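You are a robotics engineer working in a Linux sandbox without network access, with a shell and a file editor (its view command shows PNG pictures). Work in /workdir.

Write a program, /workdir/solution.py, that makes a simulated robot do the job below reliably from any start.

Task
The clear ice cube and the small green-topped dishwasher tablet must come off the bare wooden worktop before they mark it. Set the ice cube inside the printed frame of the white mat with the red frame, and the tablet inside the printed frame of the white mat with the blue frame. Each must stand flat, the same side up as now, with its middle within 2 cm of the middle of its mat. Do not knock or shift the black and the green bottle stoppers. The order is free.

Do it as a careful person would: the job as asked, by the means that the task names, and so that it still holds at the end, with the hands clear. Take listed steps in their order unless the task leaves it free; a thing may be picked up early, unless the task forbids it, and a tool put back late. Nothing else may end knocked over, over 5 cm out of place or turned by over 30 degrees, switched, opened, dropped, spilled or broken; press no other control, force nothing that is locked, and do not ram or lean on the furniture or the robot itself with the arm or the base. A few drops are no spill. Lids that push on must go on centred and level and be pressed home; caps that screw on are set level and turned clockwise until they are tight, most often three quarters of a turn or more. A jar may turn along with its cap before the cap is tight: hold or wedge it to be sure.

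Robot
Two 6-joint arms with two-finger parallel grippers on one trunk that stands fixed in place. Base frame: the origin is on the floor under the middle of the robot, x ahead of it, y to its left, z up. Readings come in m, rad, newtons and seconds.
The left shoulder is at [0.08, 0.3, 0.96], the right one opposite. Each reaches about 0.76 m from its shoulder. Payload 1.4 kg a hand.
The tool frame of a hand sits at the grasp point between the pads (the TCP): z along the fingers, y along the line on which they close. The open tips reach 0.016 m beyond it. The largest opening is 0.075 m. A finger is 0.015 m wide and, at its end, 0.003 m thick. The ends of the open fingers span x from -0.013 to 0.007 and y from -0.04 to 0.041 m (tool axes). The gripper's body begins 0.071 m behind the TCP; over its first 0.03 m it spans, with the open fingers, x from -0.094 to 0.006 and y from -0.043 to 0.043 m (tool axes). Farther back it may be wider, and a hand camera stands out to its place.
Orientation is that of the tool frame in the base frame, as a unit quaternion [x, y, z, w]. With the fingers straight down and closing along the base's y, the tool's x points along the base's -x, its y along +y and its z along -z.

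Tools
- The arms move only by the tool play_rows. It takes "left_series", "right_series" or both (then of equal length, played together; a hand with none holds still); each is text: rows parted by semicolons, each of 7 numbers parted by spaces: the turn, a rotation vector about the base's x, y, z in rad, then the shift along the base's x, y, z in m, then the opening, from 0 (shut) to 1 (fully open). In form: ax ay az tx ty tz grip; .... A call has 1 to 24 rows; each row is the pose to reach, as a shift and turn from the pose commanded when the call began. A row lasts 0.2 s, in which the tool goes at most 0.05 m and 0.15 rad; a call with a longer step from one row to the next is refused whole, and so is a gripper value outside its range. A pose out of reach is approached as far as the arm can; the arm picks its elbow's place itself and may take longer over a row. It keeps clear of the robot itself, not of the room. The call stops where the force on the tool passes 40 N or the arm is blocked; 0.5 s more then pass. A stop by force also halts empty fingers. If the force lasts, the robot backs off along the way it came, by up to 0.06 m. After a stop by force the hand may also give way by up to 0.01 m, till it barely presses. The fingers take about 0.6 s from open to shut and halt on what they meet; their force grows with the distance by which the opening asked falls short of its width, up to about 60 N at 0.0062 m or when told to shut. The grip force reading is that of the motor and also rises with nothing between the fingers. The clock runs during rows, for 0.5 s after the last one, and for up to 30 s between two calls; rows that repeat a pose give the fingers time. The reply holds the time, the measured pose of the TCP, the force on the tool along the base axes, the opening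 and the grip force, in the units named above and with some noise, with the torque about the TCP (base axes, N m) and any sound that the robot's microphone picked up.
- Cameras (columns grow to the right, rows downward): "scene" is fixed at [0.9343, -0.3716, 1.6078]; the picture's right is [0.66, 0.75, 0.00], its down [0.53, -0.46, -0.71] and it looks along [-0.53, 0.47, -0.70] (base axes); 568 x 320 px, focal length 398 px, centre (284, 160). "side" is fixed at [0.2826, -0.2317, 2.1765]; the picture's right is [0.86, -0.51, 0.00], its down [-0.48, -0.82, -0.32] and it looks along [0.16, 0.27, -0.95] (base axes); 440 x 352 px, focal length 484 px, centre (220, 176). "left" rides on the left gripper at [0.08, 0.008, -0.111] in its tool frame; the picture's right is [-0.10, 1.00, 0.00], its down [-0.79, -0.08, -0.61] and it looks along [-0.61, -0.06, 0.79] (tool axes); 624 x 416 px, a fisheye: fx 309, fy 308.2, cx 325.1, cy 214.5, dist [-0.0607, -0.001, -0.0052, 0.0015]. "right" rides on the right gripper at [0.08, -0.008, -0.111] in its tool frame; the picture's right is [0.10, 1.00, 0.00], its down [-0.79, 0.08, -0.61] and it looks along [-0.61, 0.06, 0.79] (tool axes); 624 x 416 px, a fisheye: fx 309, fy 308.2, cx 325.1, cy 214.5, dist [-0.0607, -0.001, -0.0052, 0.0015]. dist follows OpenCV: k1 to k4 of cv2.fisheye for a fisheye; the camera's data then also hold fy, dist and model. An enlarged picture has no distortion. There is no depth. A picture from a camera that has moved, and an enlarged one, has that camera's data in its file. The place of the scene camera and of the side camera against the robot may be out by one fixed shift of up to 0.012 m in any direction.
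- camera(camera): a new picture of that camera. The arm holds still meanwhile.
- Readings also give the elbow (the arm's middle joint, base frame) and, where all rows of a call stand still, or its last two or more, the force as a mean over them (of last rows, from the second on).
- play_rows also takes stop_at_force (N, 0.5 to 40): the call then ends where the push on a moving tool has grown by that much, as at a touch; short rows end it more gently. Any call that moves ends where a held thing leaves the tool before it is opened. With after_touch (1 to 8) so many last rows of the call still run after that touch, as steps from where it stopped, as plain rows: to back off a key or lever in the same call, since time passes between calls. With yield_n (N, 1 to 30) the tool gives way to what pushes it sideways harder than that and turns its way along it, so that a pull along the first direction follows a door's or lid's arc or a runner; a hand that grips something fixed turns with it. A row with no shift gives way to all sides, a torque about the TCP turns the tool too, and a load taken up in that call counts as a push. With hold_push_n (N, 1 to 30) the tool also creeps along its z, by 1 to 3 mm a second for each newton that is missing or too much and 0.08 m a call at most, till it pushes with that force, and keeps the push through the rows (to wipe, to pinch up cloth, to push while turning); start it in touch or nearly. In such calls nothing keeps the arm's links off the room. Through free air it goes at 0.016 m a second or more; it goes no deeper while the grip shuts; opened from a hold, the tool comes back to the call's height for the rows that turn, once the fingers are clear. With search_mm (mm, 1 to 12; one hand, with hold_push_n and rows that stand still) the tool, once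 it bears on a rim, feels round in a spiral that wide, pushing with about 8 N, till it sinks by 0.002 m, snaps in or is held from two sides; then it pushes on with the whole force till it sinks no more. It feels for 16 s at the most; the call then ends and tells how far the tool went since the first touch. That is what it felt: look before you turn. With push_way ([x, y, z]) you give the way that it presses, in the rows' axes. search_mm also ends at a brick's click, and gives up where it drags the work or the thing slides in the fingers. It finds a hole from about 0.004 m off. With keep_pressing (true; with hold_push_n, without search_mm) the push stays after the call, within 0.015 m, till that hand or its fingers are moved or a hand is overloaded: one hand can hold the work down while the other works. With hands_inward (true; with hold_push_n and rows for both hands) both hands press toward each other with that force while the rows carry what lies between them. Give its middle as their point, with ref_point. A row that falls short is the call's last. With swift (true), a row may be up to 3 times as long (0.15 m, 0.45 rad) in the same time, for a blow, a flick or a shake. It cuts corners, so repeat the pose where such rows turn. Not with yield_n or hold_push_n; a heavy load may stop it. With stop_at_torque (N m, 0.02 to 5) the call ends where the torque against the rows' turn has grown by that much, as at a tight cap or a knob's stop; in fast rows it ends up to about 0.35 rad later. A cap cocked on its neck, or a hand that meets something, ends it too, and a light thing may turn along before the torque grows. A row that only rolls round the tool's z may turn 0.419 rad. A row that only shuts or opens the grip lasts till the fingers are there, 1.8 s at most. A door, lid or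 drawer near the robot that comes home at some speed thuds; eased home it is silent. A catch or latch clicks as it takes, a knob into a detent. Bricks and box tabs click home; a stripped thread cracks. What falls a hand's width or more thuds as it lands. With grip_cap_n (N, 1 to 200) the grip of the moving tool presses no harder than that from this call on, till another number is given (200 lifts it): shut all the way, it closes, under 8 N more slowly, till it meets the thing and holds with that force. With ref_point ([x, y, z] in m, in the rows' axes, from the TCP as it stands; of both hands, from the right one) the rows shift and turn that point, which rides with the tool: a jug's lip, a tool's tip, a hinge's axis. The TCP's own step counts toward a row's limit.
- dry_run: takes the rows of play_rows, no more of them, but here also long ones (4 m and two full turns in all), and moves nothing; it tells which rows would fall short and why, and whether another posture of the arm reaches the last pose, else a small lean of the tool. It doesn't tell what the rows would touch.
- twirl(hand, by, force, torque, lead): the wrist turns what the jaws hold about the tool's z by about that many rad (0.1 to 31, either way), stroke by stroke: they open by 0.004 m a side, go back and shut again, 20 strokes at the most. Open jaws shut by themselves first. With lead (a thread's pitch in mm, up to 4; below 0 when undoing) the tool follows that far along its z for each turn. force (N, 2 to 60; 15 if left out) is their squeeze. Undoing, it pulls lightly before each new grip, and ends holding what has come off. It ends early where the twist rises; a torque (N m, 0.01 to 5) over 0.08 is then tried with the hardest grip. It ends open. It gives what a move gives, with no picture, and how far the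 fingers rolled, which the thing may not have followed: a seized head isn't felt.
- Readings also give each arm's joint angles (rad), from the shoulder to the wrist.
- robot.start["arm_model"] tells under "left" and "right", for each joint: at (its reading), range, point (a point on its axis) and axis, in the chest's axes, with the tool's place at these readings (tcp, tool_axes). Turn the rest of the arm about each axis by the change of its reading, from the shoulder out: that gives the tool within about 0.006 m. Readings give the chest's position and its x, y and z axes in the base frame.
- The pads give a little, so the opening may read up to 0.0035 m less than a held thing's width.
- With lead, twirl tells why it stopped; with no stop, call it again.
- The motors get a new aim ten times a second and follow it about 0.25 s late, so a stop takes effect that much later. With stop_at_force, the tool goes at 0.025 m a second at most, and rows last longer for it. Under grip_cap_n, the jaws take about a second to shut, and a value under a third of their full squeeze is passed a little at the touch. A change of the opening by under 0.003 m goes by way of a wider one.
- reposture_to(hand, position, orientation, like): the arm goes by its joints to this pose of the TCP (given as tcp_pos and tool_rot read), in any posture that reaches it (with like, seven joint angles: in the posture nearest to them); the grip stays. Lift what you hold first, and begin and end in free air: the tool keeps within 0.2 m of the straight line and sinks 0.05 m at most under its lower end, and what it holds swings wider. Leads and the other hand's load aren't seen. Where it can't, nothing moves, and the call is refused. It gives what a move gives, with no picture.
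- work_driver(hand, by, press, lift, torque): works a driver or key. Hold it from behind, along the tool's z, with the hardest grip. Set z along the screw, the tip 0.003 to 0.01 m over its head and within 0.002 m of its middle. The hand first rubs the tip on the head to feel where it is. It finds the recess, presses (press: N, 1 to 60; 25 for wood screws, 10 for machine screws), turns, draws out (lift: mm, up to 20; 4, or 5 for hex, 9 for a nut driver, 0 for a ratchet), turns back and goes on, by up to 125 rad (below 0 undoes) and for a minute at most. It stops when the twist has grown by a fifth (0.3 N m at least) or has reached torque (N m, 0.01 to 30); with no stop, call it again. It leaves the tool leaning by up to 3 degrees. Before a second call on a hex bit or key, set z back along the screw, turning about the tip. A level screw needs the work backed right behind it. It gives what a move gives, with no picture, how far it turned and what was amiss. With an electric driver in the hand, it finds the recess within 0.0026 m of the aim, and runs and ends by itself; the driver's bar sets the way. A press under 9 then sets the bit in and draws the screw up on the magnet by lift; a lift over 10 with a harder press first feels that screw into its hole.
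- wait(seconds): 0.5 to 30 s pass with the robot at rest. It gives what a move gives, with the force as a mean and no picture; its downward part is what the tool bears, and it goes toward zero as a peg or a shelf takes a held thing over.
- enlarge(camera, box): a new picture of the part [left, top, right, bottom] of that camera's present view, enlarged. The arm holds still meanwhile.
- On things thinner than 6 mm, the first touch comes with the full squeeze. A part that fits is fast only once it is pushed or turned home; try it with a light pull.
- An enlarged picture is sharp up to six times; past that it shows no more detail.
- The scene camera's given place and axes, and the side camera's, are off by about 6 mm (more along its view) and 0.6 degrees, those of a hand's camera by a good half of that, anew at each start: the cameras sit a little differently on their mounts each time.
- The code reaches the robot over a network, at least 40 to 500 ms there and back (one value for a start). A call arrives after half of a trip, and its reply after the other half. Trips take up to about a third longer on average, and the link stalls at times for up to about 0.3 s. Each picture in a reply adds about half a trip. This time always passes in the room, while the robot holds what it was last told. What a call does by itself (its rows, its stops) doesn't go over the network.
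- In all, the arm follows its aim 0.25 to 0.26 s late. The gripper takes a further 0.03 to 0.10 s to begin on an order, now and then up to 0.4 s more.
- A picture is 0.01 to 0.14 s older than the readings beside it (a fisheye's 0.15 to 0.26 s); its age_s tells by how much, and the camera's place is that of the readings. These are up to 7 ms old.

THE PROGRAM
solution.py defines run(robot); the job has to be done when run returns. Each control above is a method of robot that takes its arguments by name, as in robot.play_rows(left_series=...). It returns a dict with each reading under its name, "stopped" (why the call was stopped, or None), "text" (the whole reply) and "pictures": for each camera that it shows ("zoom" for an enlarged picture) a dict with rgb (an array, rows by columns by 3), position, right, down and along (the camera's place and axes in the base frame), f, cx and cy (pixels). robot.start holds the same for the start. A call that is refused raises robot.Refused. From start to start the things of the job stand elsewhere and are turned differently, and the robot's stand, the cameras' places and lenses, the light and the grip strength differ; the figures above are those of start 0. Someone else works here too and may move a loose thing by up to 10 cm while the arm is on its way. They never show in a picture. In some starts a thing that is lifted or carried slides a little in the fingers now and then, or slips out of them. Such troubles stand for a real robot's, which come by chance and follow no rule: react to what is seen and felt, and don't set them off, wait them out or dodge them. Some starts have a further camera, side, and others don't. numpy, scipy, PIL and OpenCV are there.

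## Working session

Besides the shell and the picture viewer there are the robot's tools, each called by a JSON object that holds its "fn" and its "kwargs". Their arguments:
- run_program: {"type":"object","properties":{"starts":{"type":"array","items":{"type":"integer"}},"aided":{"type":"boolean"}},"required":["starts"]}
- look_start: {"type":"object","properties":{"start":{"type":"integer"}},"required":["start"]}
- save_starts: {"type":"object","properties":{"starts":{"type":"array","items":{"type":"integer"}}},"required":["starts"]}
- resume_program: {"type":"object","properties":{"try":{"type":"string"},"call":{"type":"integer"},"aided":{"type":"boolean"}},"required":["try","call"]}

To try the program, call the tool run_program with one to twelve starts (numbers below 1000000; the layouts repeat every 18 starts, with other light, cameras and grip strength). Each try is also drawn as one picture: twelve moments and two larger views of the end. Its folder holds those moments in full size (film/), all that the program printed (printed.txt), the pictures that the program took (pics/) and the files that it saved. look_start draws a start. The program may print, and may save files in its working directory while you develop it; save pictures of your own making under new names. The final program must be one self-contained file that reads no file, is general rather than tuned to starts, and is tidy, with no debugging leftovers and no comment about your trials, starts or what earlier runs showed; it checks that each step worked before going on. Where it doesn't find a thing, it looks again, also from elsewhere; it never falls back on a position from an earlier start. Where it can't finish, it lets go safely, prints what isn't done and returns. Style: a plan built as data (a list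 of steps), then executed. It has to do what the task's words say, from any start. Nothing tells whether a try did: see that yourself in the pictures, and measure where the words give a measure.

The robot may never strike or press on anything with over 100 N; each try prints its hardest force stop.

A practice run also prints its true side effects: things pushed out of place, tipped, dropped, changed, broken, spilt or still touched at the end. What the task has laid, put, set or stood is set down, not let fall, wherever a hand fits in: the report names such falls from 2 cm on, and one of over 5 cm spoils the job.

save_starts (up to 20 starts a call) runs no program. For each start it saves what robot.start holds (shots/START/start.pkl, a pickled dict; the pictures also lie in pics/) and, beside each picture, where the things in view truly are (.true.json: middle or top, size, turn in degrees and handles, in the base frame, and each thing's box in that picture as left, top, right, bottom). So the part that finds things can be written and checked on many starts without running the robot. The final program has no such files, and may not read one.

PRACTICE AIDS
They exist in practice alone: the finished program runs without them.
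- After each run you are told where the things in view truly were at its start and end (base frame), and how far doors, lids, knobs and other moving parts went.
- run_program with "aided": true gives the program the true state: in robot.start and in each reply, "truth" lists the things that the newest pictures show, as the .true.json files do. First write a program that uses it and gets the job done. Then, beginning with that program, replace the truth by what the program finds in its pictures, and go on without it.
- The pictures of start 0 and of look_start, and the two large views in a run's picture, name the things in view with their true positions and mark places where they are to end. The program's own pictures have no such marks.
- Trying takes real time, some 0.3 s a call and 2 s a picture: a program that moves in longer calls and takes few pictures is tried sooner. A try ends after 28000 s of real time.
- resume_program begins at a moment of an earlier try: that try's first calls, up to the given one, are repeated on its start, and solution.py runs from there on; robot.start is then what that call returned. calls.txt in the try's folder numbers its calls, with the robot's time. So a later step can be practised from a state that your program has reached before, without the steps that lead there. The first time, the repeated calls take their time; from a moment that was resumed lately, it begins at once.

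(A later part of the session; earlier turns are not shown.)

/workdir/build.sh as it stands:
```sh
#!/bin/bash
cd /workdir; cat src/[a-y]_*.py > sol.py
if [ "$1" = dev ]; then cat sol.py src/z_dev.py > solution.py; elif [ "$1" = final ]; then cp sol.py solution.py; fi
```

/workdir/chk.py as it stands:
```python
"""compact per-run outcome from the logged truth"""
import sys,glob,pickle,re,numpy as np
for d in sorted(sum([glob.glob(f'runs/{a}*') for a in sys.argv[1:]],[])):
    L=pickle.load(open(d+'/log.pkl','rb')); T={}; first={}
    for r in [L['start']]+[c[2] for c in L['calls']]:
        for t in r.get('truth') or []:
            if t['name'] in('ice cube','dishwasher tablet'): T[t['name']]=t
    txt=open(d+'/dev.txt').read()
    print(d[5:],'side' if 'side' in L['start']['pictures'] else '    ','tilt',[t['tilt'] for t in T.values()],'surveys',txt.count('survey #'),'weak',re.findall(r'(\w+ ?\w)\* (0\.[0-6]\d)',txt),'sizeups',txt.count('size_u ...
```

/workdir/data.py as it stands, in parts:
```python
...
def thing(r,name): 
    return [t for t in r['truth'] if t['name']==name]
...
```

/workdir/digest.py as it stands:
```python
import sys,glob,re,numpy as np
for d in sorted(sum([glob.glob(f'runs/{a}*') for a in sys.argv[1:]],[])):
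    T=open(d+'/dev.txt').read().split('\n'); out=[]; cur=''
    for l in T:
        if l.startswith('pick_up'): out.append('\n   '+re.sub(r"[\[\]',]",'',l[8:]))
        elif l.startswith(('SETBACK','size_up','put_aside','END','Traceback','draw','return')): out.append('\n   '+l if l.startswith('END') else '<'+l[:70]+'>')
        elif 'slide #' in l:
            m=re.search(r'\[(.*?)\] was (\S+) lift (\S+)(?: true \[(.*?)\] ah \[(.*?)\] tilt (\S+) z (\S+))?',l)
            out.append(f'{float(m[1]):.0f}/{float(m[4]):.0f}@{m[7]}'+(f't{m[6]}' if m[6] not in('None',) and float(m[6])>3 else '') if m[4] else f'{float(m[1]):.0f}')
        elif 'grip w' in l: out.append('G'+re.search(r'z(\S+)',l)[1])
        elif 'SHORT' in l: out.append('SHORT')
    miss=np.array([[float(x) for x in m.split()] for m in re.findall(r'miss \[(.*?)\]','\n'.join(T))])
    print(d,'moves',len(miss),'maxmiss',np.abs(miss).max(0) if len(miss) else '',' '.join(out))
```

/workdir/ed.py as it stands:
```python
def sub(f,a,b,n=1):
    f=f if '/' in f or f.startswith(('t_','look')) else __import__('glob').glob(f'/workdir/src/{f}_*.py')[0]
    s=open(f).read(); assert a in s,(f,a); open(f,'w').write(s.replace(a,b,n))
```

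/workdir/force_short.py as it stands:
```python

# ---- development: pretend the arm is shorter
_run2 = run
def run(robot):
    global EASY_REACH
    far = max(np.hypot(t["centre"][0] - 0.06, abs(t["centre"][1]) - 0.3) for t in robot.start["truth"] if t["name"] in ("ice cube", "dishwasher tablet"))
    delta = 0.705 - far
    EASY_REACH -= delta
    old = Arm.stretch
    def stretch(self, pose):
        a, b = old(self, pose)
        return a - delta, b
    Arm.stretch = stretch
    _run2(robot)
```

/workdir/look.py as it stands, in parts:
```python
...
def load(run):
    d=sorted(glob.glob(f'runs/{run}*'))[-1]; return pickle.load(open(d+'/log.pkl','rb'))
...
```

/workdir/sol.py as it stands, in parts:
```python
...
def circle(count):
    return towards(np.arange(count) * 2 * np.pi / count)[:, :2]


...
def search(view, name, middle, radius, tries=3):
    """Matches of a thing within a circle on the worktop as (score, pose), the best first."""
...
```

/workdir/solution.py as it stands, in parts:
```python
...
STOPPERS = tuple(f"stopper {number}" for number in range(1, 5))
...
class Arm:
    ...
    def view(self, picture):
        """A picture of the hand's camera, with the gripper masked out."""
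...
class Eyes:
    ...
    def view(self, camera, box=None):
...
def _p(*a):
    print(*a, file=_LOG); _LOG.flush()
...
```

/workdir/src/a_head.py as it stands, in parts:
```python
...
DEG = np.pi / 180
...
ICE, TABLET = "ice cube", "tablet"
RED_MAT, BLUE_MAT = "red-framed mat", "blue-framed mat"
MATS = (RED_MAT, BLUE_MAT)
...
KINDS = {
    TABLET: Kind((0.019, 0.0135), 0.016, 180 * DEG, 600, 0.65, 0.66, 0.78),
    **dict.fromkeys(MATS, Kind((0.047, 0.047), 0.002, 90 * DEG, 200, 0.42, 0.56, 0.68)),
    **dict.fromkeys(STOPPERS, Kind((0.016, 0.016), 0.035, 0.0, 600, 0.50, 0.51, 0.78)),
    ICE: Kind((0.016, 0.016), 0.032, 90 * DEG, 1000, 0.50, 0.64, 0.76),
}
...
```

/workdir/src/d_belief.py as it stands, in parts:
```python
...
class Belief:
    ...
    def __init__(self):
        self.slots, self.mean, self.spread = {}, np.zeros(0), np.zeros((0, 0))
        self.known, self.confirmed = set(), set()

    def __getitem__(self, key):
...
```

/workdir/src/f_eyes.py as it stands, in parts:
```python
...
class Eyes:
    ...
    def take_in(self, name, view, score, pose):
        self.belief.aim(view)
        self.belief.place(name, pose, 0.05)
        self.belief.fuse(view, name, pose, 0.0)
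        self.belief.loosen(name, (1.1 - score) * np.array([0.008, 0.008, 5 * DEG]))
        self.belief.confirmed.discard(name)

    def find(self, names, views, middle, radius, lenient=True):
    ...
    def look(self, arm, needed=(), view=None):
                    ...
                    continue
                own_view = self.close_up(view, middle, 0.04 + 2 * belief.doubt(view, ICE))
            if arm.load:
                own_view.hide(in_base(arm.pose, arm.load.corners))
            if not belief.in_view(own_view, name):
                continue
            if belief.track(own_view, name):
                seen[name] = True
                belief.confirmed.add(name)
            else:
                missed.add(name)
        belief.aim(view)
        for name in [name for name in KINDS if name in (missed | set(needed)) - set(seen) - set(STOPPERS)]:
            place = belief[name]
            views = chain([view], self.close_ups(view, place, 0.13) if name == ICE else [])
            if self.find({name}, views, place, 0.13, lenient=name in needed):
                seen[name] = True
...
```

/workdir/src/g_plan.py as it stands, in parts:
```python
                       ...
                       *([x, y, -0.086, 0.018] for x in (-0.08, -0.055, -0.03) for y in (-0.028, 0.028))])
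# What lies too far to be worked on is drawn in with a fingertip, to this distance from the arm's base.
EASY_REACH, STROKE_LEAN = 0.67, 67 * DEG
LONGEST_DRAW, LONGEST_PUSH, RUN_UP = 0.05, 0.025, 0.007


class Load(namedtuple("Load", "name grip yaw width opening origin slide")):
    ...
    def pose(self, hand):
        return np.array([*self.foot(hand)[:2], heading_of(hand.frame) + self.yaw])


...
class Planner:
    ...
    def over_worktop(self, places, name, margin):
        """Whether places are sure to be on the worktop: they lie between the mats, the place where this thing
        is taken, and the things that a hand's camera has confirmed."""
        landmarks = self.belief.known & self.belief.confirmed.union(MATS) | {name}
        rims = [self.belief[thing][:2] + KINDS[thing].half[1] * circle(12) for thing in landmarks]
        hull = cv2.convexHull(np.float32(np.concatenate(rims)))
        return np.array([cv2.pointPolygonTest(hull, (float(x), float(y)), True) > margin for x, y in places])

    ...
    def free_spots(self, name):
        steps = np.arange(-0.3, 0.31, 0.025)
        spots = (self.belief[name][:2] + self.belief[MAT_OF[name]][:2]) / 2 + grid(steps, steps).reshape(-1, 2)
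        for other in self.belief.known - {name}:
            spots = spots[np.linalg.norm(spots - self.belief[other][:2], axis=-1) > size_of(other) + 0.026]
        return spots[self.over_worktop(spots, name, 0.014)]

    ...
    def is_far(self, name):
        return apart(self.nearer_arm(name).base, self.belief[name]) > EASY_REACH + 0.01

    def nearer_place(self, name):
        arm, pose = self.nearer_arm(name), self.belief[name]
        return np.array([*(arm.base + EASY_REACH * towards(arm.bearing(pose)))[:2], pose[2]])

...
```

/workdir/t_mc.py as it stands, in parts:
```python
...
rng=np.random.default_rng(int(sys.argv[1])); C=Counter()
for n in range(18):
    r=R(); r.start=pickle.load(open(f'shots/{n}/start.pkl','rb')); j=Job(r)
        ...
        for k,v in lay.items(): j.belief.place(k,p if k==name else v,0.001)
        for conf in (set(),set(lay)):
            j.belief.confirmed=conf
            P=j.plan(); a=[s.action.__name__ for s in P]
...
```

```bash
cd /workdir && python3 - <<'E'
from ed import sub
sub('d','''        self.known, self.confirmed = set(), set()
''','''        self.known, self.sightings = set(), []
''')
sub('f','''        self.belief.confirmed.discard(name)
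''','')
sub('f','belief.confirmed.add(name)','belief.sightings.append((name, belief[name]))')
sub('g','''        is taken, and the things that a hand's camera has confirmed."""
        landmarks = self.belief.known & self.belief.confirmed.union(MATS) | {name}
        rims = [self.belief[thing][:2] + KINDS[thing].half[1] * circle(12) for thing in landmarks]
''','''        is taken, and the places where a hand's camera has confirmed a thing."""
        stands = [(thing, self.belief[thing]) for thing in self.belief.known & set(MATS) | {name}] + self.belief.sightings
        rims = [pose[:2] + KINDS[thing].half[1] * circle(12) for thing, pose in stands]
''')
sub('g','steps = np.arange(-0.3, 0.31, 0.025)','steps = np.arange(-0.3, 0.31, 0.0125)')
sub('t_mc.py','''for conf in (set(),set(lay)):
            j.belief.confirmed=conf''','''for conf in ([],[(k,v) for k,v in lay.items() if k!=name]):
            j.belief.sightings=conf''')
sub('t_mc.py','for n in range(18):','for n in map(int,sys.argv[3:]) if sys.argv[3:] else range(18):')
E
./build.sh dev; (python3 t_mc.py 1 40 3 > mc1.txt &  time python3 t_mc.py 2 10 12 13 9 6 > mc2.txt; wait); cat mc1.txt mc2.txt
```

```text
3 tablet [0.695 0.064 0.416] reach 0.678 infeasible gaps [(0.113, 'stopp'), (0.14, 'ice c')]
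Counter({'relay': 32, 'direct': 7, 'infeasible': 1})
6 ice cube [0.765 0.069 2.488] reach 0.742 draw direct gaps [(0.063, 'stopp'), (0.178, 'red-f')]
6 ice cube [0.75  0.084 2.399] reach 0.723 draw direct gaps [(0.056, 'stopp'), (0.156, 'red-f')]
6 tablet [ 0.687 -0.011  1.782] reach 0.690 draw direct gaps [(0.073, 'ice c'), (0.171, 'stopp')]
6 tablet [ 0.689 -0.005  2.6  ] reach 0.695 draw direct gaps [(0.067, 'ice c'), (0.164, 'stopp')]
Counter({'direct': 35, 'draw direct': 4, 'relay': 1})
real	0m40.944s
user	0m40.590s
sys	0m0.072s
```

```bash
cd /workdir && python3 - <<'E'
from ed import sub
sub('g','''# What lies too far to be worked on is drawn in with a fingertip, to this distance from the arm's base.
EASY_REACH, STROKE_LEAN = 0.67, 67 * DEG
LONGEST_DRAW''','''# What lies too far to be worked on is drawn in with a fingertip, to this distance from the arm's base.
EASY_REACH = {ICE: 0.65, TABLET: 0.645, RED_MAT: 0.67, BLUE_MAT: 0.67}
STROKE_LEAN = 67 * DEG
LONGEST_DRAW''')
sub('g','> EASY_REACH + 0.01','> EASY_REACH[name] + 0.01')
sub('g','arm.base + EASY_REACH *','arm.base + EASY_REACH[name] *')
sub('./force_short.py','''    EASY_REACH -= delta''','''    EASY_REACH = {k: v - delta for k, v in EASY_REACH.items()}''')
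E
./build.sh dev; python3 t_dist.py 0 2>&1 | cut -c1-170
```

```text
009_start1 10 12.9 ice cube [ 0.455 -0.011] [ 0.544 -0.007] d0.089 reach 0.489->0.566 grips 0 held False hand dist 0.07
010_start7 13 20.3 ice cube [0.544 0.144] [0.555 0.061] d0.084 reach 0.509->0.550 grips 0 held False hand dist 0.08
012_start0 9 16.6 ice cube [ 0.557 -0.002] [0.513 0.074] d0.088 reach 0.579->0.506 grips 0 held False hand dist 0.06
012_start10 20 23.8 ice cube [0.583 0.031] [0.659 0.034] d0.076 reach 0.588->0.655 grips 0 held False hand dist 0.05
012_start5 11 17.6 ice cube [0.46  0.039] [0.466 0.092] d0.053 reach 0.478->0.456 grips 0 held False hand dist 0.05
012_start5 77 108.4 beer mat [ 0.681 -0.156] [ 0.723 -0.176] d0.047 reach 0.637->0.674 grips 2 held True hand dist 0.03
013_start11 12 19.7 dishwasher tablet [0.547 0.188] [0.561 0.134] d0.056 reach 0.500->0.528 grips 0 held False hand dist 0.05
013_start14 47 61.5 dishwasher tablet [ 0.524 -0.114] [ 0.567 -0.083] d0.053 reach 0.500->0.551 grips 1 held False hand dist 0.05
015_start21 24 21.9 dishwasher tablet [0.621 0.127] [0.619 0.076] d0.051 reach 0.587->0.602 grips 0 held False hand dist 0.06
016_start21 64 88.4 ice cube [0.619 0.181] [0.618 0.249] d0.068 reach 0.572->0.560 grips 0 held False hand dist 0.06
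017_start0 9 16.9 ice cube [ 0.557 -0.002] [ 0.509 -0.049] d0.067 reach 0.579->0.514 grips 0 held False hand dist 0.06
017_start1 11 15.0 ice cube [ 0.455 -0.011] [0.399 0.01 ] d0.060 reach 0.489->0.446 grips 0 held False hand dist 0.06
017_start7 12 21.1 ice cube [0.544 0.144] [0.562 0.05 ] d0.096 reach 0.509->0.561 grips 0 held False hand dist 0.11
018_start100 54 61.9 dishwasher tablet [ 0.477 -0.158] [ 0.472 -0.222] d0.064 reach 0.441->0.419 grips 1 held False hand dist 0.04
018_start102 123 104.0 dishwasher tablet [ 0.628 -0.137] [ 0.723 -0.144] d0.095 reach 0.591->0.681 grips 1 held False hand dist 0.04
018_start103 7 11.2 ice cube [0.631 0.087] [0.705 0.152] d0.098 reach 0.609->0.662 grips 0 held False hand dist 0.05
018_start105 75 69.7 dishwasher tablet [ 0.554 -0.096] [ 0.557 -0.155] d0.059 reach 0.534->0.518 grips 1 held False hand dist 0.05
018_start107 52 61.9 ice cube [ 0.596 -0.017] [0.596 0.024] d0.063 reach 0.606->0.603 grips 1 held True hand dist 0.03
018_start110 49 71.9 dishwasher tablet [0.603 0.029] [0.595 0.118] d0.089 reach 0.607->0.565 grips 1 held False hand dist 0.04
019_start11 22 35.2 ice cube [0.733 0.17 ] [0.689 0.177] d0.045 reach 0.685->0.641 grips 0 held False hand dist 0.08
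```

```bash
cd /workdir && ./build.sh dev; cat force_short.py >> solution.py
```

```text
(no output)
```

{"fn": "run_program", "kwargs": {"starts": [16,17,7,6], "aided": true}}

```text
start 16: the program ran to its end; ended at 197 s after 144 calls; force stops 0; side effects: none; picture: runs/020_start16/film.png
truly, at the start (base frame, m): ice cube middle [0.535, -0.028, 0.926], turned -127.0 degrees; beer mat middle [0.558, 0.186, 0.911], turned 122.0 degrees; dishwasher tablet middle [0.605, -0.059, 0.918], turned 43.0 degrees; beer mat middle [0.531, -0.198, 0.911], turned -99.0 degrees; bottle stopper middle [0.577, 0.056, 0.927], turned -155.0 degrees; bottle stopper middle [0.706, -0.138, 0.927], turned 90.0 degrees; top left service counter drawer middle [0.722, 0.089, 0.779], slid to -0.0 (shut 0.0, open 0.475)
truly, at the end (base frame, m): ice cube middle [0.559, 0.186, 0.928], turned -102.0 degrees; beer mat middle [0.558, 0.186, 0.911], turned 122.0 degrees; dishwasher tablet middle [0.53, -0.199, 0.92], turned 14.0 degrees; beer mat middle [0.531, -0.198, 0.911], turned -99.0 degrees; bottle stopper middle [0.577, 0.056, 0.927], turned -155.0 degrees; bottle stopper middle [0.706, -0.138, 0.927], turned 90.0 degrees
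truly, parts that move: top left service counter drawer slides from 0 (shut) to 475 (open) mm: -0 at the start, -0 to -0 on the way, -0 at the end; second left service counter drawer slides from 0 (shut) to 475 (open) mm: 0 at the start, 0 to 0 on the way, 0 at the end; spray bottle trigger turns from 0 (shut) to 20 (open) degrees: -0 at the start, -0 to -0 on the way, -0 at the end
Setback: the ice cube has slid to the fingertips.
The ice cube stands on the red-framed mat.
The tablet stands on the blue-framed mat.

start 17: the program ran to its end; ended at 267 s after 192 calls; force stops 0; side effects: none; picture: runs/020_start17/film.png
truly, at the start (base frame, m): ice cube middle [0.657, -0.093, 0.926], turned -74.0 degrees; beer mat middle [0.532, 0.139, 0.911], turned 159.0 degrees; dishwasher tablet middle [0.502, -0.091, 0.918], turned 142.0 degrees; beer mat middle [0.556, -0.216, 0.911], turned -126.0 degrees; bottle stopper middle [0.692, 0.143, 0.927], turned -14.0 degrees; bottle stopper middle [0.702, -0.269, 0.927], turned -133.0 degrees; top left service counter drawer middle [0.722, 0.039, 0.779], slid to -0.0 (shut 0.0, open 0.475)
truly, at the end (base frame, m): ice cube middle [0.532, 0.142, 0.928], turned -19.0 degrees; beer mat middle [0.532, 0.139, 0.911], turned 159.0 degrees; dishwasher tablet middle [0.559, -0.216, 0.92], turned 99.0 degrees; beer mat middle [0.556, -0.216, 0.911], turned -126.0 degrees; bottle stopper middle [0.692, 0.143, 0.927], turned -14.0 degrees; bottle stopper middle [0.702, -0.269, 0.927], turned -133.0 degrees
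truly, parts that move: top left service counter drawer slides from 0 (shut) to 475 (open) mm: -0 at the start, -0 to -0 on the way, -0 at the end; spray bottle trigger turns from 0 (shut) to 20 (open) degrees: -0 at the start, -0 to -0 on the way, -0 at the end; second left service counter drawer slides from 0 (shut) to 475 (open) mm: 0 at the start, 0 to 0 on the way, 0 at the end
The ice cube stands on the red-framed mat.
The tablet stands on the blue-framed mat.

start 7: the program ran to its end; ended at 292 s after 155 calls; force stops 0; side effects: none; picture: runs/020_start7/film.png
truly, at the start (base frame, m): ice cube middle [0.544, 0.144, 0.926], turned 136.0 degrees; beer mat middle [0.575, 0.26, 0.911], turned -103.0 degrees; dishwasher tablet middle [0.575, -0.051, 0.918], turned -119.0 degrees; beer mat middle [0.605, -0.204, 0.911], turned -2.0 degrees; bottle stopper middle [0.677, 0.263, 0.927], turned -63.0 degrees; bottle stopper middle [0.674, -0.036, 0.927], turned -77.0 degrees; top left service counter drawer middle [0.722, 0.039, 0.779], slid to -0.0 (shut 0.0, open 0.475)
truly, at the end (base frame, m): ice cube middle [0.576, 0.261, 0.928], turned 176.0 degrees; beer mat middle [0.575, 0.26, 0.911], turned -103.0 degrees; dishwasher tablet middle [0.586, -0.207, 0.92], turned -171.0 degrees; beer mat middle [0.593, -0.205, 0.911], turned -1.0 degrees; bottle stopper middle [0.677, 0.263, 0.927], turned -63.0 degrees; bottle stopper middle [0.674, -0.036, 0.927], turned -77.0 degrees
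truly, parts that move: top left service counter drawer slides from 0 (shut) to 475 (open) mm: -0 at the start, -0 to -0 on the way, -0 at the end; second left service counter drawer slides from 0 (shut) to 475 (open) mm: 0 at the start, 0 to 0 on the way, 0 at the end; spray bottle trigger turns from 0 (shut) to 20 (open) degrees: -0 at the start, -0 to -0 on the way, -0 at the end
The ice cube stands on the red-framed mat.
The tablet stands on the blue-framed mat.

start 6: the program ran to its end; ended at 274 s after 181 calls; force stops 0; side effects: none; picture: runs/020_start6/film.png
truly, at the start (base frame, m): ice cube middle [0.667, 0.059, 0.926], turned 126.0 degrees; beer mat middle [0.636, 0.191, 0.911], turned -89.0 degrees; dishwasher tablet middle [0.6, -0.049, 0.918], turned 121.0 degrees; beer mat middle [0.693, -0.254, 0.911], turned -100.0 degrees; bottle stopper middle [0.787, 0.127, 0.927], turned -94.0 degrees; bottle stopper middle [0.81, -0.272, 0.927], turned 38.0 degrees
truly, at the end (base frame, m): ice cube middle [0.637, 0.192, 0.928], turned 170.0 degrees; beer mat middle [0.636, 0.191, 0.911], turned -89.0 degrees; dishwasher tablet middle [0.671, -0.258, 0.92], turned 94.0 degrees; beer mat middle [0.681, -0.255, 0.911], turned -100.0 degrees; bottle stopper middle [0.787, 0.127, 0.927], turned -94.0 degrees; bottle stopper middle [0.81, -0.272, 0.927], turned 38.0 degrees
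truly, parts that move: top left service counter drawer slides from 0 (shut) to 475 (open) mm: -0 at the start, -0 to -0 on the way, -0 at the end; spray bottle trigger turns from 0 (shut) to 20 (open) degrees: -0 at the start, -0 to -0 on the way, -0 at the end; second left service counter drawer slides from 0 (shut) to 475 (open) mm: 0 at the start, 0 to 0 on the way, 0 at the end
Setback: the right arm can't move the tablet.
Setback: the ice cube has slid to the fingertips.
The ice cube stands on the red-framed mat.
The tablet stands on the blue-framed mat.
```

```bash
cd /workdir; python3 chk.py 020; python3 digest.py 020 | cut -c1-260
```

```text
020_start16      tilt [0, 0] surveys 1 weak [('bluet', '0.57')] sizeups 1 missed 10
020_start17 side tilt [0, 0] surveys 1 weak [('bluet', '0.57'), ('stop3', '0.64')] sizeups 1 missed 9
020_start6      tilt [0, 0] surveys 1 weak [('bluet', '0.69')] sizeups 2 missed 9
020_start7      tilt [0, 0] surveys 1 weak [] sizeups 2 missed 8
runs/020_start16 moves 65 maxmiss [60.8 24.9 16. ] <draw_in ['tablet']> <size_up ['tablet']> 
   left ice cube  cost 4.68 lean 58 h 31 ah 6 tw 270 op 58 G30.1 0/1@15 0/-0@19 -0/-0@18 0/-1@20 2/2@14t4 2/2@14t4 8/2@16t4 <SETBACK the ice cube has slid to the fingertips> <put_aside ['left']> G34.7 
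   left ice cube  cost 0.19 lean 50 h 22 ah 5 tw 270 op 58 G24.4 -2/1@14 -2/-0@18 G24.7 
   right tablet  cost 0.40 lean 52 h 19 ah 6 tw 0 op 53 G19.5 0/1@10 0/1@15 0/1@17 0/0@19 0/1@15 G21.8 
   END t=195.7 calls=144 cpu=14
runs/020_start17 moves 71 maxmiss [59.1 20.  17.6] <draw_in ['ice cube']> <size_up ['ice cube']> 
   right tablet  cost 0.49 lean 40 h 20 ah 4 tw 270 op 64 G19.0 -0/1@11 -1/-1@15 -0/-1@15 -0/-1@15 0/-1@17 G21.9 
   right ice cube  cost 0.38 lean 54 h 21 ah 6 tw 0 op 58 G19.9 0/0@16 0/0@15 3/0@13 0/0@14 -0/1@13 -0/2@16 G21.2 
   left ice cube  cost 0.11 lean 44 h 23 ah 5 tw 270 op 58 G21.5 -1/-0@12 -1/-1@18 -2/-1@16 -1/-1@17 G23.1 
   END t=262.8 calls=192 cpu=17
runs/020_start6 moves 87 maxmiss [61.5 23.4 16.9] <SETBACK the right arm can't move the tablet> <draw_in ['ice cube']> <size_up ['ice cube']> <draw_in ['blue-framed mat']> <size_up ['blue-framed mat']> 
   left ice cube  cost 1.41 lean 54 h 21 ah 6 tw 286 op 58 G19.1 0/1@12 18/17@0 <SETBACK the ice cube has slid to the fingertips> <put_aside ['left']> G36.5 
   left ice cube  cost 0.35 lean 52 h 22 ah 6 tw 270 op 58 G20.4 -1/1@12 -0/-0@14 -2/-1@16 2/-1@19 G21.5 
   right tablet  cost 2.39 lean 54 h 21 ah 6 tw 270 op 64 G20.4 -1/1@10 -0/-0@19 -0/0@16 -1/-0@16 0/-0@22 -0/-0@17 0/-1@21 0/-0@18 G23.3 
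   END t=271.9 calls=181 cpu=19
runs/020_start7 moves 83 maxmiss [85.8 42.9 17.9] <draw_in ['tablet']> <size_up ['tablet']> <draw_in ['blue-framed mat']> <size_up ['blue-framed mat']> 
   left ice cube  cost 0.52 lean 54 h 21 ah 6 tw 270 op 58 G21.1 -1/0@18 -1/0@16 -0/-0@17 3/0@16 -0/-1@21 G23.0 
   right tablet  cost 4.20 lean 54 h 21 ah 6 tw -8 op 53 G22.2 0/0@13 2/2@15 2/1@15 2/0@13 2/-1@17t4 2/-1@19t4 G26.1 
   END t=289.2 calls=155 cpu=18
```

```bash
cd /workdir && cat > force_blind.py <<'E'

# ---- development: the fixed cameras' search fails for some things
_run2 = run
def run(robot):
    pick = int(round(robot.start["pictures"]["scene"]["f"] * 100)) % 3
    blind = [{ICE}, {ICE, TABLET, STOPPERS[0]}, {ICE, BLUE_MAT}][pick]
    _p("BLIND", blind)
    old = search
    globals()["search"] = lambda view, name, *a, **k: [] if name in blind and view.camera in ("scene", "side") else old(view, name, *a, **k)
    _run2(robot)
E
./build.sh dev; cat force_blind.py >> solution.py; tail -5 solution.py
```

```text
    blind = [{ICE}, {ICE, TABLET, STOPPERS[0]}, {ICE, BLUE_MAT}][pick]
    _p("BLIND", blind)
    old = search
    globals()["search"] = lambda view, name, *a, **k: [] if name in blind and view.camera in ("scene", "side") else old(view, name, *a, **k)
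    _run2(robot)
```

{"fn": "run_program", "kwargs": {"starts": [0,1,3,6,9,13], "aided": true}}

```text
start 0: the program ran to its end; ended at 228 s after 183 calls; force stops 0; side effects: none; picture: runs/021_start0/film.png
truly, at the start (base frame, m): ice cube middle [0.557, -0.002, 0.926], turned -4.0 degrees; beer mat middle [0.543, 0.287, 0.911], turned 108.0 degrees; dishwasher tablet middle [0.582, 0.11, 0.918], turned -177.0 degrees; beer mat middle [0.594, -0.117, 0.911], turned -91.0 degrees; bottle stopper middle [0.65, 0.099, 0.927], turned -69.0 degrees; bottle stopper middle [0.612, 0.014, 0.927], turned 109.0 degrees; top left service counter drawer middle [0.722, 0.089, 0.779], slid to -0.0 (shut 0.0, open 0.475)
truly, at the end (base frame, m): ice cube middle [0.544, 0.289, 0.928], turned -1.0 degrees; beer mat middle [0.543, 0.287, 0.911], turned 108.0 degrees; dishwasher tablet middle [0.592, -0.118, 0.92], turned -162.0 degrees; beer mat middle [0.594, -0.117, 0.911], turned -91.0 degrees; bottle stopper middle [0.65, 0.099, 0.927], turned -69.0 degrees; bottle stopper middle [0.612, 0.014, 0.927], turned 109.0 degrees
truly, parts that move: top left service counter drawer slides from 0 (shut) to 475 (open) mm: -0 at the start, -0 to -0 on the way, -0 at the end; second left service counter drawer slides from 0 (shut) to 475 (open) mm: 0 at the start, 0 to 0 on the way, 0 at the end; spray bottle trigger turns from 0 (shut) to 20 (open) degrees: -0 at the start, -0 to -0 on the way, -0 at the end
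Setback: the left arm did not get where it was sent.
Setback: the tablet has slid to the fingertips.
Setback: the tablet has slid to the fingertips.
The ice cube stands on the red-framed mat.
The tablet stands on the blue-framed mat.

start 1: the program ran to its end; ended at 136 s after 110 calls; force stops 0; side effects: none; picture: runs/021_start1/film.png
truly, at the start (base frame, m): ice cube middle [0.455, -0.011, 0.926], turned -143.0 degrees; beer mat middle [0.398, 0.175, 0.911], turned 97.0 degrees; dishwasher tablet middle [0.369, -0.123, 0.918], turned -117.0 degrees; beer mat middle [0.587, -0.098, 0.911], turned -51.0 degrees; bottle stopper middle [0.617, -0.014, 0.927], turned -96.0 degrees; bottle stopper middle [0.691, -0.162, 0.927], turned 37.0 degrees; paper bag middle [0.57, 0.58, 1.025]
truly, at the end (base frame, m): ice cube middle [0.402, 0.183, 0.928], turned -125.0 degrees; beer mat middle [0.398, 0.175, 0.911], turned 97.0 degrees; dishwasher tablet middle [0.588, -0.097, 0.92], turned -159.0 degrees; beer mat middle [0.587, -0.098, 0.911], turned -51.0 degrees; bottle stopper middle [0.617, -0.014, 0.927], turned -96.0 degrees; bottle stopper middle [0.691, -0.162, 0.927], turned 37.0 degrees; paper bag middle [0.57, 0.58, 1.025]
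truly, parts that move: top left service counter drawer slides from 0 (shut) to 475 (open) mm: -0 at the start, -0 to -0 on the way, -0 at the end; spray bottle trigger turns from 0 (shut) to 20 (open) degrees: -0 at the start, -0 to -0 on the way, -0 at the end; second left service counter drawer slides from 0 (shut) to 475 (open) mm: 0 at the start, 0 to 0 on the way, 0 at the end; third left service counter drawer slides from 0 (shut) to 475 (open) mm: 0 at the start, 0 to 0 on the way, 0 at the end; aisle light switch turns from -25 (shut) to 25 (open) degrees: 25 at the start, 25 to 25 on the way, 25 at the end
The ice cube stands on the red-framed mat.
The tablet stands on the blue-framed mat.

start 3: the program ran to its end; ended at 462 s after 558 calls; force stops 0; side effects: none; picture: runs/021_start3/film.png
truly, at the start (base frame, m): ice cube middle [0.619, 0.181, 0.926], turned 76.0 degrees; beer mat middle [0.836, 0.244, 0.911], turned 73.0 degrees; dishwasher tablet middle [0.621, 0.127, 0.918], turned 14.0 degrees; beer mat middle [0.647, -0.082, 0.911], turned -94.0 degrees; bottle stopper middle [0.802, 0.027, 0.927], turned 28.0 degrees; bottle stopper middle [0.955, -0.073, 0.927], turned -96.0 degrees
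truly, at the end (base frame, m): ice cube middle [0.825, 0.25, 0.928], turned 99.0 degrees; beer mat middle [0.826, 0.249, 0.911], turned 85.0 degrees; dishwasher tablet middle [0.643, -0.085, 0.92], turned -69.0 degrees; beer mat middle [0.647, -0.082, 0.911], turned -94.0 degrees; bottle stopper middle [0.802, 0.027, 0.927], turned 28.0 degrees; bottle stopper middle [0.955, -0.073, 0.927], turned -96.0 degrees
truly, parts that move: top left service counter drawer slides from 0 (shut) to 475 (open) mm: -0 at the start, -0 to -0 on the way, -0 at the end; second left service counter drawer slides from 0 (shut) to 475 (open) mm: 0 at the start, 0 to 0 on the way, 0 at the end; spray bottle trigger turns from 0 (shut) to 20 (open) degrees: -0 at the start, -0 to -0 on the way, -0 at the end
Setback: the left arm did not get where it was sent.
Setback: the left arm did not get where it was sent.
Setback: the left arm did not get where it was sent.
Setback: the left arm did not get where it was sent.
Setback: the right arm did not get where it was sent.
The ice cube stands on the red-framed mat.
The tablet stands on the blue-framed mat.

start 6: the program ran to its end; ended at 211 s after 179 calls; force stops 0; side effects: none; picture: runs/021_start6/film.png
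truly, at the start (base frame, m): ice cube middle [0.667, 0.059, 0.926], turned 126.0 degrees; beer mat middle [0.636, 0.191, 0.911], turned -89.0 degrees; dishwasher tablet middle [0.6, -0.049, 0.918], turned 121.0 degrees; beer mat middle [0.693, -0.254, 0.911], turned -100.0 degrees; bottle stopper middle [0.787, 0.127, 0.927], turned -94.0 degrees; bottle stopper middle [0.81, -0.272, 0.927], turned 38.0 degrees
truly, at the end (base frame, m): ice cube middle [0.633, 0.193, 0.928], turned 169.0 degrees; beer mat middle [0.636, 0.191, 0.911], turned -89.0 degrees; dishwasher tablet middle [0.69, -0.256, 0.92], turned 94.0 degrees; beer mat middle [0.693, -0.254, 0.911], turned -100.0 degrees; bottle stopper middle [0.787, 0.127, 0.927], turned -94.0 degrees; bottle stopper middle [0.81, -0.272, 0.927], turned 38.0 degrees
truly, parts that move: top left service counter drawer slides from 0 (shut) to 475 (open) mm: -0 at the start, -0 to -0 on the way, -0 at the end; spray bottle trigger turns from 0 (shut) to 20 (open) degrees: -0 at the start, -0 to -0 on the way, -0 at the end; second left service counter drawer slides from 0 (shut) to 475 (open) mm: 0 at the start, 0 to 0 on the way, 0 at the end
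Setback: the left arm did not get where it was sent.
Setback: the left arm did not get where it was sent.
Setback: the left arm did not get where it was sent.
Setback: the left arm did not get where it was sent.
Setback: the hand doesn't get down to the ice cube.
The ice cube stands on the red-framed mat.
The tablet stands on the blue-framed mat.

start 9: the program ran to its end; ended at 351 s after 257 calls; force stops 0; side effects: none; picture: runs/021_start9/film.png
truly, at the start (base frame, m): ice cube middle [0.614, 0.056, 0.926], turned 101.0 degrees; beer mat middle [0.654, 0.163, 0.911], turned -108.0 degrees; dishwasher tablet middle [0.575, -0.16, 0.918], turned -93.0 degrees; beer mat middle [0.608, -0.235, 0.911], turned -4.0 degrees; bottle stopper middle [0.668, -0.051, 0.927], turned 1.0 degrees; bottle stopper middle [0.731, -0.227, 0.927], turned -118.0 degrees
truly, at the end (base frame, m): ice cube middle [0.656, 0.161, 0.928], turned 84.0 degrees; beer mat middle [0.654, 0.163, 0.911], turned -108.0 degrees; dishwasher tablet middle [0.608, -0.236, 0.92], turned -85.0 degrees; beer mat middle [0.608, -0.235, 0.911], turned -4.0 degrees; bottle stopper middle [0.668, -0.051, 0.927], turned 1.0 degrees; bottle stopper middle [0.731, -0.227, 0.927], turned -118.0 degrees
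truly, parts that move: top left service counter drawer slides from 0 (shut) to 475 (open) mm: -0 at the start, -0 to -0 on the way, -0 at the end; second left service counter drawer slides from 0 (shut) to 475 (open) mm: 0 at the start, 0 to 0 on the way, 0 at the end; spray bottle trigger turns from 0 (shut) to 20 (open) degrees: -0 at the start, -0 to -0 on the way, -0 at the end
Setback: the left arm did not get where it was sent.
Setback: the left arm did not get where it was sent.
Setback: the right arm did not get where it was sent.
Setback: the left arm did not get where it was sent.
Setback: the tablet is not where it was.
Setback: the hand's camera doesn't show the tablet.
The ice cube stands on the red-framed mat.
The tablet stands on the blue-framed mat.

start 13: the program ran to its end; ended at 219 s after 180 calls; force stops 0; side effects: none; picture: runs/021_start13/film.png
truly, at the start (base frame, m): ice cube middle [0.631, 0.087, 0.926], turned 39.0 degrees; beer mat middle [0.463, 0.089, 0.911], turned 55.0 degrees; dishwasher tablet middle [0.475, -0.172, 0.918], turned 59.0 degrees; beer mat middle [0.722, -0.185, 0.911], turned 61.0 degrees; bottle stopper middle [0.683, -0.028, 0.927], turned 5.0 degrees; bottle stopper middle [0.672, -0.314, 0.927], turned -54.0 degrees; paper bag middle [0.57, 0.58, 1.025]
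truly, at the end (base frame, m): ice cube middle [0.463, 0.088, 0.928], turned 61.0 degrees; beer mat middle [0.463, 0.089, 0.911], turned 55.0 degrees; dishwasher tablet middle [0.715, -0.186, 0.92], turned 9.0 degrees; beer mat middle [0.722, -0.185, 0.911], turned 61.0 degrees; bottle stopper middle [0.683, -0.028, 0.927], turned 5.0 degrees; bottle stopper middle [0.672, -0.314, 0.927], turned -54.0 degrees; paper bag middle [0.57, 0.58, 1.025]
truly, parts that move: top left service counter drawer slides from 0 (shut) to 475 (open) mm: -0 at the start, -0 to -0 on the way, -0 at the end; spray bottle trigger turns from 0 (shut) to 20 (open) degrees: -0 at the start, -0 to -0 on the way, -0 at the end; second left service counter drawer slides from 0 (shut) to 475 (open) mm: 0 at the start, 0 to 0 on the way, 0 at the end; tasting light switch turns from -25 (shut) to 25 (open) degrees: 25 at the start, 25 to 25 on the way, 25 at the end; counter light switch turns from -25 (shut) to 25 (open) degrees: 25 at the start, 25 to 25 on the way, 25 at the end; aisle light switch turns from -25 (shut) to 25 (open) degrees: 25 at the start, 25 to 25 on the way, 25 at the end
Setback: the left arm did not get where it was sent.
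The ice cube stands on the red-framed mat.
The tablet stands on the blue-framed mat.
```

```bash
cd /workdir && for s in 3 6 9; do echo == $s; grep -v mount runs/021_start$s/dev.txt | cut -c1-230 | head -38; done; python3 - <<'E'
import pickle
L=pickle.load(open('/workdir/runs/021_start6/log.pkl','rb'))
k=0
for i,(n,a,r) in enumerate(L['calls']):
    if n=='play_rows' and ('reach' in r['text'] or 'short' in r['text']):
        print(i+1,r['text'][:600],r['left_joint angles']); k+=1
        if k>2: break
E
```

```text
== 3
BLIND {'stopper 1', 'tablet', 'ice cube'}
survey []
    survey #38: red-t* 0.91 [-4.0 0.3]0; bluet* 0.99 [-2.4 6.4]0
      t15 move->[397 300 16] miss [0.3 -0.4 0.0][-0.0 -0.5 0.1] F[5 0 -1] w75.2 r99 
      t17 move->[398 299 90] miss [0.8 -0.6 -4.6][0.0 0.9 0.0] F[-4 0 -1] w75.2 r-1000 
SETBACK the left arm did not get where it was sent
survey []
    survey #78: 
SETBACK the left arm did not get where it was sent
survey []
    survey #116: 
SETBACK the left arm did not get where it was sent
survey []
    survey #154: 
SETBACK the left arm did not get where it was sent
survey []
    survey #192: 
      t71 move->[424 90 150] miss [2.9 -20.2 9.7][-0.1 -0.2 -2.3] F[-5 3 -4] w75.2 r-1000 SHORT
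    look e=[0.5 1.0 1.2][-1.1 0.5 2.1] #194: red-t 0.65 [-8.4 4.3]0; bluet 0.89 [-5.7 5.7]0
    survey #198: 
      t78 move->[326 347 150] miss [-1.5 -22.9 5.6][-0.4 0.7 -3.2] F[3 -0 2] w75.2 r105 
    look e=[0.5 1.0 1.2][-1.1 0.5 2.1] #200: blue- MISSED
    survey #205: tablt* 0.96 [4.2 -1.5]-0; stop1* 0.19 [-29.3 23.5]; stop2* 0.38 [-17.4 13.3]
park ['left']
      t83 move->[310 300 110] miss [4.1 -0.3 2.9][0.2 -0.5 -0.4] F[3 1 2] w75.2 r137 
      t85 move->[398 -300 15] miss [0.8 -0.4 2.4][0.1 -0.6 -0.1] F[0 -0 -2] w75.0 r101 
      t88 move->[397 -299 90] miss [0.6 -1.2 -7.6][-0.0 1.1 -0.1] F[-4 -1 -2] w75.0 r-1000 
SETBACK the right arm did not get where it was sent
survey []
    survey #246: 
park ['right']
      t104 move->[310 -300 110] miss [0.5 12.5 3.0][0.4 -0.1 1.8] F[4 1 1] w75.0 r136 
      t106 move->[424 90 150] miss [12.0 -20.8 5.4][-0.2 -0.7 -3.9] F[2 -1 2] w75.2 r-1000 SHORT
    look e=[0.7 2.3 0.4][-1.0 0.3 2.3] #249: red-t 0.69 [-9.2 0.7]0; bluet 0.90 [-5.0 3.5]0
    survey #254: 
      t112 move->[326 347 150] miss [9.3 -17.7 5.7][-0.3 -0.1 -3.3] F[1 0 2] w75.2 r110 
    look e=[0.7 2.3 0.4][-1.0 0.3 2.3] #256: blue- MISSED
    survey #262: 
== 6
BLIND {'blue-framed mat', 'ice cube'}
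survey []
    survey #10: red-t* 0.80 [-9.7 -1.7]-0; stop1* 0.85 [-8.5 0.5]; tablt* 0.97 [-10.1 -8.7]1; stop2* 0.97 [-7.2 -6.7]
      t7 move->[398 299 15] miss [0.6 0.1 1.3][-0.0 -0.6 -0.0] F[-0 0 -2] w75.0 r100 
      t10 move->[398 298 90] miss [0.6 -0.1 -7.5][0.1 1.3 0.1] F[-4 -0 -2] w75.0 r-1000 
SETBACK the left arm did not get where it was sent
survey []
    survey #23: 
SETBACK the left arm did not get where it was sent
survey []
    survey #34: 
SETBACK the left arm did not get where it was sent
survey []
    survey #45: 
SETBACK the left arm did not get where it was sent
survey []
    survey #56: 
      t36 move->[424 90 150] miss [6.1 -25.3 11.0][-0.1 -0.7 -3.0] F[-5 2 -4] w75.0 r-1000 SHORT
    look e=[0.5 -2.1 -0.2][-2.9 1.4 0.6] #58: tablt 0.87 [-13.1 -1.5]1; red-t 0.96 [-3.3 3.4]-0
    survey #65: ice e* 0.85 [-3.1 2.9]-5
      t47 move->[326 347 150] miss [2.5 -23.6 7.6][-0.1 0.1 -3.4] F[3 1 2] w75.0 r109 
    look e=[0.5 -2.0 -0.2][-2.9 1.4 0.5] #67: 
    survey #70: stop3* 0.84 [1.7 0.6]; stop4* 0.76 [-6.0 9.3]; bluet* 0.76 [1.9 -0.9]0
approach ['left', 'ice cube', '']
      t57 move->[637 95 106] miss [-5.1 -4.4 1.2][0.2 -0.0 -0.8] F[-10 2 -3] w75.0 r5 
    look e=[5.9 -5.0 0.1][-2.4 2.0 -0.7] #73: tablt 0.95 [-2.4 -1.2]0; blue- MISSED; stop1 0.93 [-2.1 6.8]; ice e 0.94 [-4.3 5.3]-2
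pick_up ['left', 'ice cube', ''] cost 0.94 lean 54 h 21 ah 6 tw 278 op 58
      t62 move->[646 83 65] miss [0.3 0.0 5.5][-0.2 -0.6 0.3] F[8 -1 2] w58.3 r15 
      t64 move->[646 83 65] miss [-1.7 0.5 1.4][-0.1 0.2 -0.4] F[8 -2 0] w58.3 r15 
    look e=[6.5 -6.1 0.7][-2.4 2.0 -0.7] #77: tablt 0.94 [-3.6 2.2]0; stop1 0.93 [-2.7 6.4]; ice e 0.87 [-5.4 4.9]-1
      t67 move->[658 69 27] miss [0.3 -0.7 6.6][-0.0 -0.6 -0.2] F[4 -1 2] w58.3 r16 
      t69 move->[657 69 27] miss [0.1 -0.8 4.1][-0.1 -0.5 -0.1] F[-9 3 -3] w58.3 r16 
      t70 move->[658 69 27] miss [-1.4 0.9 -1.0][0.2 0.5 0.1] F[-2 1 -2] w58.3 r16 
    look e=[6.5 -6.1 0.7][-2.4 2.0 -0.7] #84: stop1!REJ 0.60 [-3.0 6.2]; stopp MISSED; ice e!REJ 0.66 [-5.4 4.9]-1; ice c MISSED
      t74 move->[659 67 21] miss [-1.9 0.3 -5.5][0.2 1.1 0.0] F[-6 1 -1] w58.3 r17 
      t76 move->[659 68 21] miss [-2.3 0.4 -2.1][0.1 0.6 -0.0] F[-3 2 0] w58.3 r16 
      t78 move->[659 67 21] miss [1.0 -0.3 2.7][-0.2 -0.6 0.1] F[0 0 2] w58.3 r15 
      t79 move->[660 67 21] miss [-1.6 1.3 7.0][-0.1 -0.0 -0.3] F[6 -1 1] w58.3 r16 
== 9
BLIND {'ice cube'}
survey []
    survey #15: red-t* 0.89 [0.7 -5.8]-0; bluet* 0.09 [10.8 -20.0]0; stop1* 0.97 [2.2 -9.0]; stop2* 0.89 [1.8 -6.4]
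      t16 move->[394 300 21] miss [0.6 -0.1 2.0][0.1 -0.5 -0.0] F[0 0 -2] w74.9 r99 
      t18 move->[396 299 90] miss [1.5 -0.2 -5.1][0.0 0.7 0.1] F[-2 0 -2] w74.9 r-1000 
SETBACK the left arm did not get where it was sent
survey []
    survey #32: 
SETBACK the left arm did not get where it was sent
survey []
    survey #47: 
      t49 move->[424 90 150] miss [6.6 -29.6 11.6][-0.4 -1.5 -3.9] F[-7 4 -5] w74.9 r-1000 
    look e=[0.6 -0.3 -1.2][0.7 -3.0 0.3] #49: stop2 0.87 [10.1 -8.9]
    survey #54: ice e* 0.82 [6.3 -4.4]-2
      t58 move->[326 347 150] miss [-4.5 -0.6 -3.5][-0.2 0.6 -0.9] F[3 0 3] w74.9 r96 
    look e=[0.5 -0.1 -0.6][1.1 -2.9 0.2] #56: blue- MISSED
    survey #61: 
park ['left']
      t66 move->[310 300 110] miss [0.0 -1.5 -0.5][0.1 0.5 0.2] F[2 0 2] w74.9 r132 
      t69 move->[398 -299 14] miss [0.2 1.0 1.9][0.0 -0.5 0.1] F[0 -0 -2] w75.0 r101 
      t72 move->[398 -299 90] miss [0.8 -0.4 -4.7][-0.0 0.7 -0.1] F[-4 -0 -2] w75.0 r-1000 
SETBACK the right arm did not get where it was sent
survey []
    survey #78: 
park ['right']
      t88 move->[310 -300 110] miss [2.7 23.5 4.8][0.3 -1.0 3.7] F[4 0 2] w75.0 r136 
SETBACK the left arm did not get where it was sent
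survey []
    survey #93: 
      t104 move->[424 90 150] miss [19.7 -25.5 9.7][0.2 -0.0 -3.5] F[-5 2 -3] w74.9 r-1000 SHORT
    look e=[0.3 -0.8 -0.2][1.1 -2.9 0.1] #95: red-t 0.98 [7.2 -5.8]-0; stop2 0.85 [7.2 -8.6]
    survey #100: tablt* 0.66 [54.9 338.6]-13
approach ['left', 'ice cube', '']
      t115 move->[577 51 107] miss [15.2 -25.5 10.0][0.8 0.2 -3.3] F[-5 5 -2] w74.9 r44 
    look e=[-2.0 0.1 -4.7][1.2 -1.7 -1.7] #103: tablt 0.59 [56.5 335.4]-14; red-t 0.98 [3.8 2.0]0; bluet 0.64 [7.5 1.3]1; stop1 0.92 [9.8 -1.6]; stop2 0.93 [8.7 0.3]; ice e 0.98 [5.6 2.0]0
      t120 move->[576 55 107] miss [-3.7 2.4 -1.8][1.2 0.9 -0.3] F[-7 5 -4] w74.9 r20 
pick_up ['left', 'ice cube', ''] cost 1.05 lean 48 h 22 ah 5 tw -8 op 58
      t123 move->[595 57 66] miss [0.4 0.1 1.3][-0.2 0.0 -0.1] F[-6 1 -0] w57.9 r27 
13 time: 12.0
left_tcp_pos: [0.418, 0.1525, 1.0499]
left_tool_rot: [0.179, 0.977, -0.027, 0.109]
left_ft_force: [-9.1, 3.7, -7.2]
left_moment: [0.0, -0.09, 0.0]
left_gripper_width: 0.075
left_gripper_force: 0.2
left_joint angles: [0.384, 0.499, 0.0, 0.895, 1.524, 1.562, 0.023]
left_elbow: [0.1955, 0.2422, 1.1925]
left hand out of reach, approached as far as the arm can: row 8 (row 8: joint 4 at its end (1 is at the shoulder); short by 0.036 m and 0.087 rad)
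right_tcp_pos: [0.3966, -0.3011, 0.8846]
right_tool_rot: [0.001, 1.0, 0.003, -0.001]
right_ft_force: [-1.0, -0.7, 1.1]
right_moment: [0.0, 0. [0.384, 0.499, 0.0, 0.895, 1.524, 1.562, 0.023]
24 time: 18.2
left_tcp_pos: [0.4187, 0.1371, 1.0452]
left_tool_rot: [0.201, 0.973, -0.025, 0.106]
left_ft_force: [-5.6, 3.3, -3.6]
left_moment: [-0.05, 0.0, 0.0]
left_gripper_width: 0.075
left_gripper_force: 0.1
left_joint angles: [0.424, 0.534, 0.0, 0.86, 1.531, 1.567, 0.016]
left_elbow: [0.2018, 0.2374, 1.1872]
left hand out of reach, approached as far as the arm can: row 6 (row 6: joint 4 at its end (1 is at the shoulder); short by 0.009 m and 0.017 rad)
right_tcp_pos: [0.3966, -0.3011, 0.8846]
right_tool_rot: [0.001, 1.0, 0.003, -0.001]
right_ft_force: [0.4, -0.8, 0.0]
right_moment: [-0.05, - [0.424, 0.534, 0.0, 0.86, 1.531, 1.567, 0.016]
46 time: 30.4
left_tcp_pos: [0.4189, 0.1279, 1.0464]
left_tool_rot: [0.214, 0.97, -0.026, 0.112]
left_ft_force: [1.7, -0.4, 1.8]
left_moment: [0.01, 0.0, -0.01]
left_gripper_width: 0.075
left_gripper_force: 0.0
left_joint angles: [0.445, 0.543, 0.0, 0.843, 1.525, 1.571, 0.012]
left_elbow: [0.2047, 0.2361, 1.1875]
left hand out of reach, approached as far as the arm can: row 4 (row 4: joint 4 at its end (1 is at the shoulder); short by 0.012 m and 0.017 rad)
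right_tcp_pos: [0.3966, -0.3011, 0.8846]
right_tool_rot: [0.001, 1.0, 0.003, -0.001]
right_ft_force: [0.0, 0.2, -0.2]
right_moment: [0.0, -0. [0.445, 0.543, 0.0, 0.843, 1.525, 1.571, 0.012]
```

```bash
cd /workdir && head -3 runs/017_start9/dev.txt | cut -c1-250; cat > t_short.py <<'E'
import glob,pickle,re,numpy as np
np.set_printoptions(precision=0,suppress=True)
for d in sorted(glob.glob('runs/*/log.pkl')):
    try: L=pickle.load(open(d,'rb')); C=L['calls']
    except Exception: continue
    for side in('left','right'):
        seq=[(i,k,r) for i,(n,k,r) in enumerate(C) if n=='play_rows' and side+'_series' in k]
        for j in range(1,len(seq)-1):
            i,k,r=seq[j]; m=re.search(r'out of reach.*?row (\d+) \((.*)',r['text'])
            if not m or 'out of reach' in seq[j+1][2]['text'] or 'out of reach' in seq[j-1][2]['text']: continue
            rows=lambda k:np.array([[float(x) for x in s.split()] for s in k[side+'_series'].split(';')])[:,3:6]
            p=lambda r:np.array(r[side+'_tcp_pos'])
            cmd=p(seq[j+1][2])-rows(seq[j+1][1])[-1]
            print(d[5:-8],i+1,'cmd-row',(cmd-p(seq[j-1][2])-rows(k)[int(m[1])-1])*1e3,'cmd-read',(cmd-p(r))*1e3,m[2][:110])
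E
python3 t_short.py
```

```text
survey []
    survey #5: red-t* 0.89 [0.7 -5.8]-0; bluet* 0.78 [-0.3 -5.1]1; tablt* 0.87 [0.7 -3.7]0; stop1* 0.89 [1.1 -2.2]; ice e* 0.95 [0.8 -1.7]0; stop2* 0.97 [1.2 -2.5]
approach ['left', 'ice cube', '']
012_start10 93 cmd-row [-4. -3. -1.] cmd-read [ -4.  -2. -18.] row 5: the arm is stretched; short by 0.003 m and 0.0 rad)
012_start8 38 cmd-row [ -8.  -3. -28.] cmd-read [ -8.  -3. -29.] row 1: the arm can't take that pose from this posture; short by 0.0 m and 0.052 rad)
021_start3 248 cmd-row [-8. 16. -5.] cmd-read [-0.  1. -3.] row 10: joint 4 at its end (1 is at the shoulder); short by 0.019 m and 0.035 rad)
021_start3 417 cmd-row [-15.  18.   1.] cmd-read [-2. -5.  2.] row 9: joint 4 at its end (1 is at the shoulder); short by 0.018 m and 0.035 rad)
021_start3 209 cmd-row [  0. -10.  -6.] cmd-read [ 1. -3. -5.] row 7: joint 4 at its end (1 is at the shoulder); short by 0.012 m and 0.017 rad)
021_start3 264 cmd-row [-4. -9. -4.] cmd-read [ 4. -0. -1.] row 10: joint 4 at its end (1 is at the shoulder); short by 0.011 m and 0.017 rad)
021_start9 65 cmd-row [ -2. -21.  -5.] cmd-read [-1.  2. -1.] row 8: joint 4 at its end (1 is at the shoulder); short by 0.025 m and 0.052 rad)
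```

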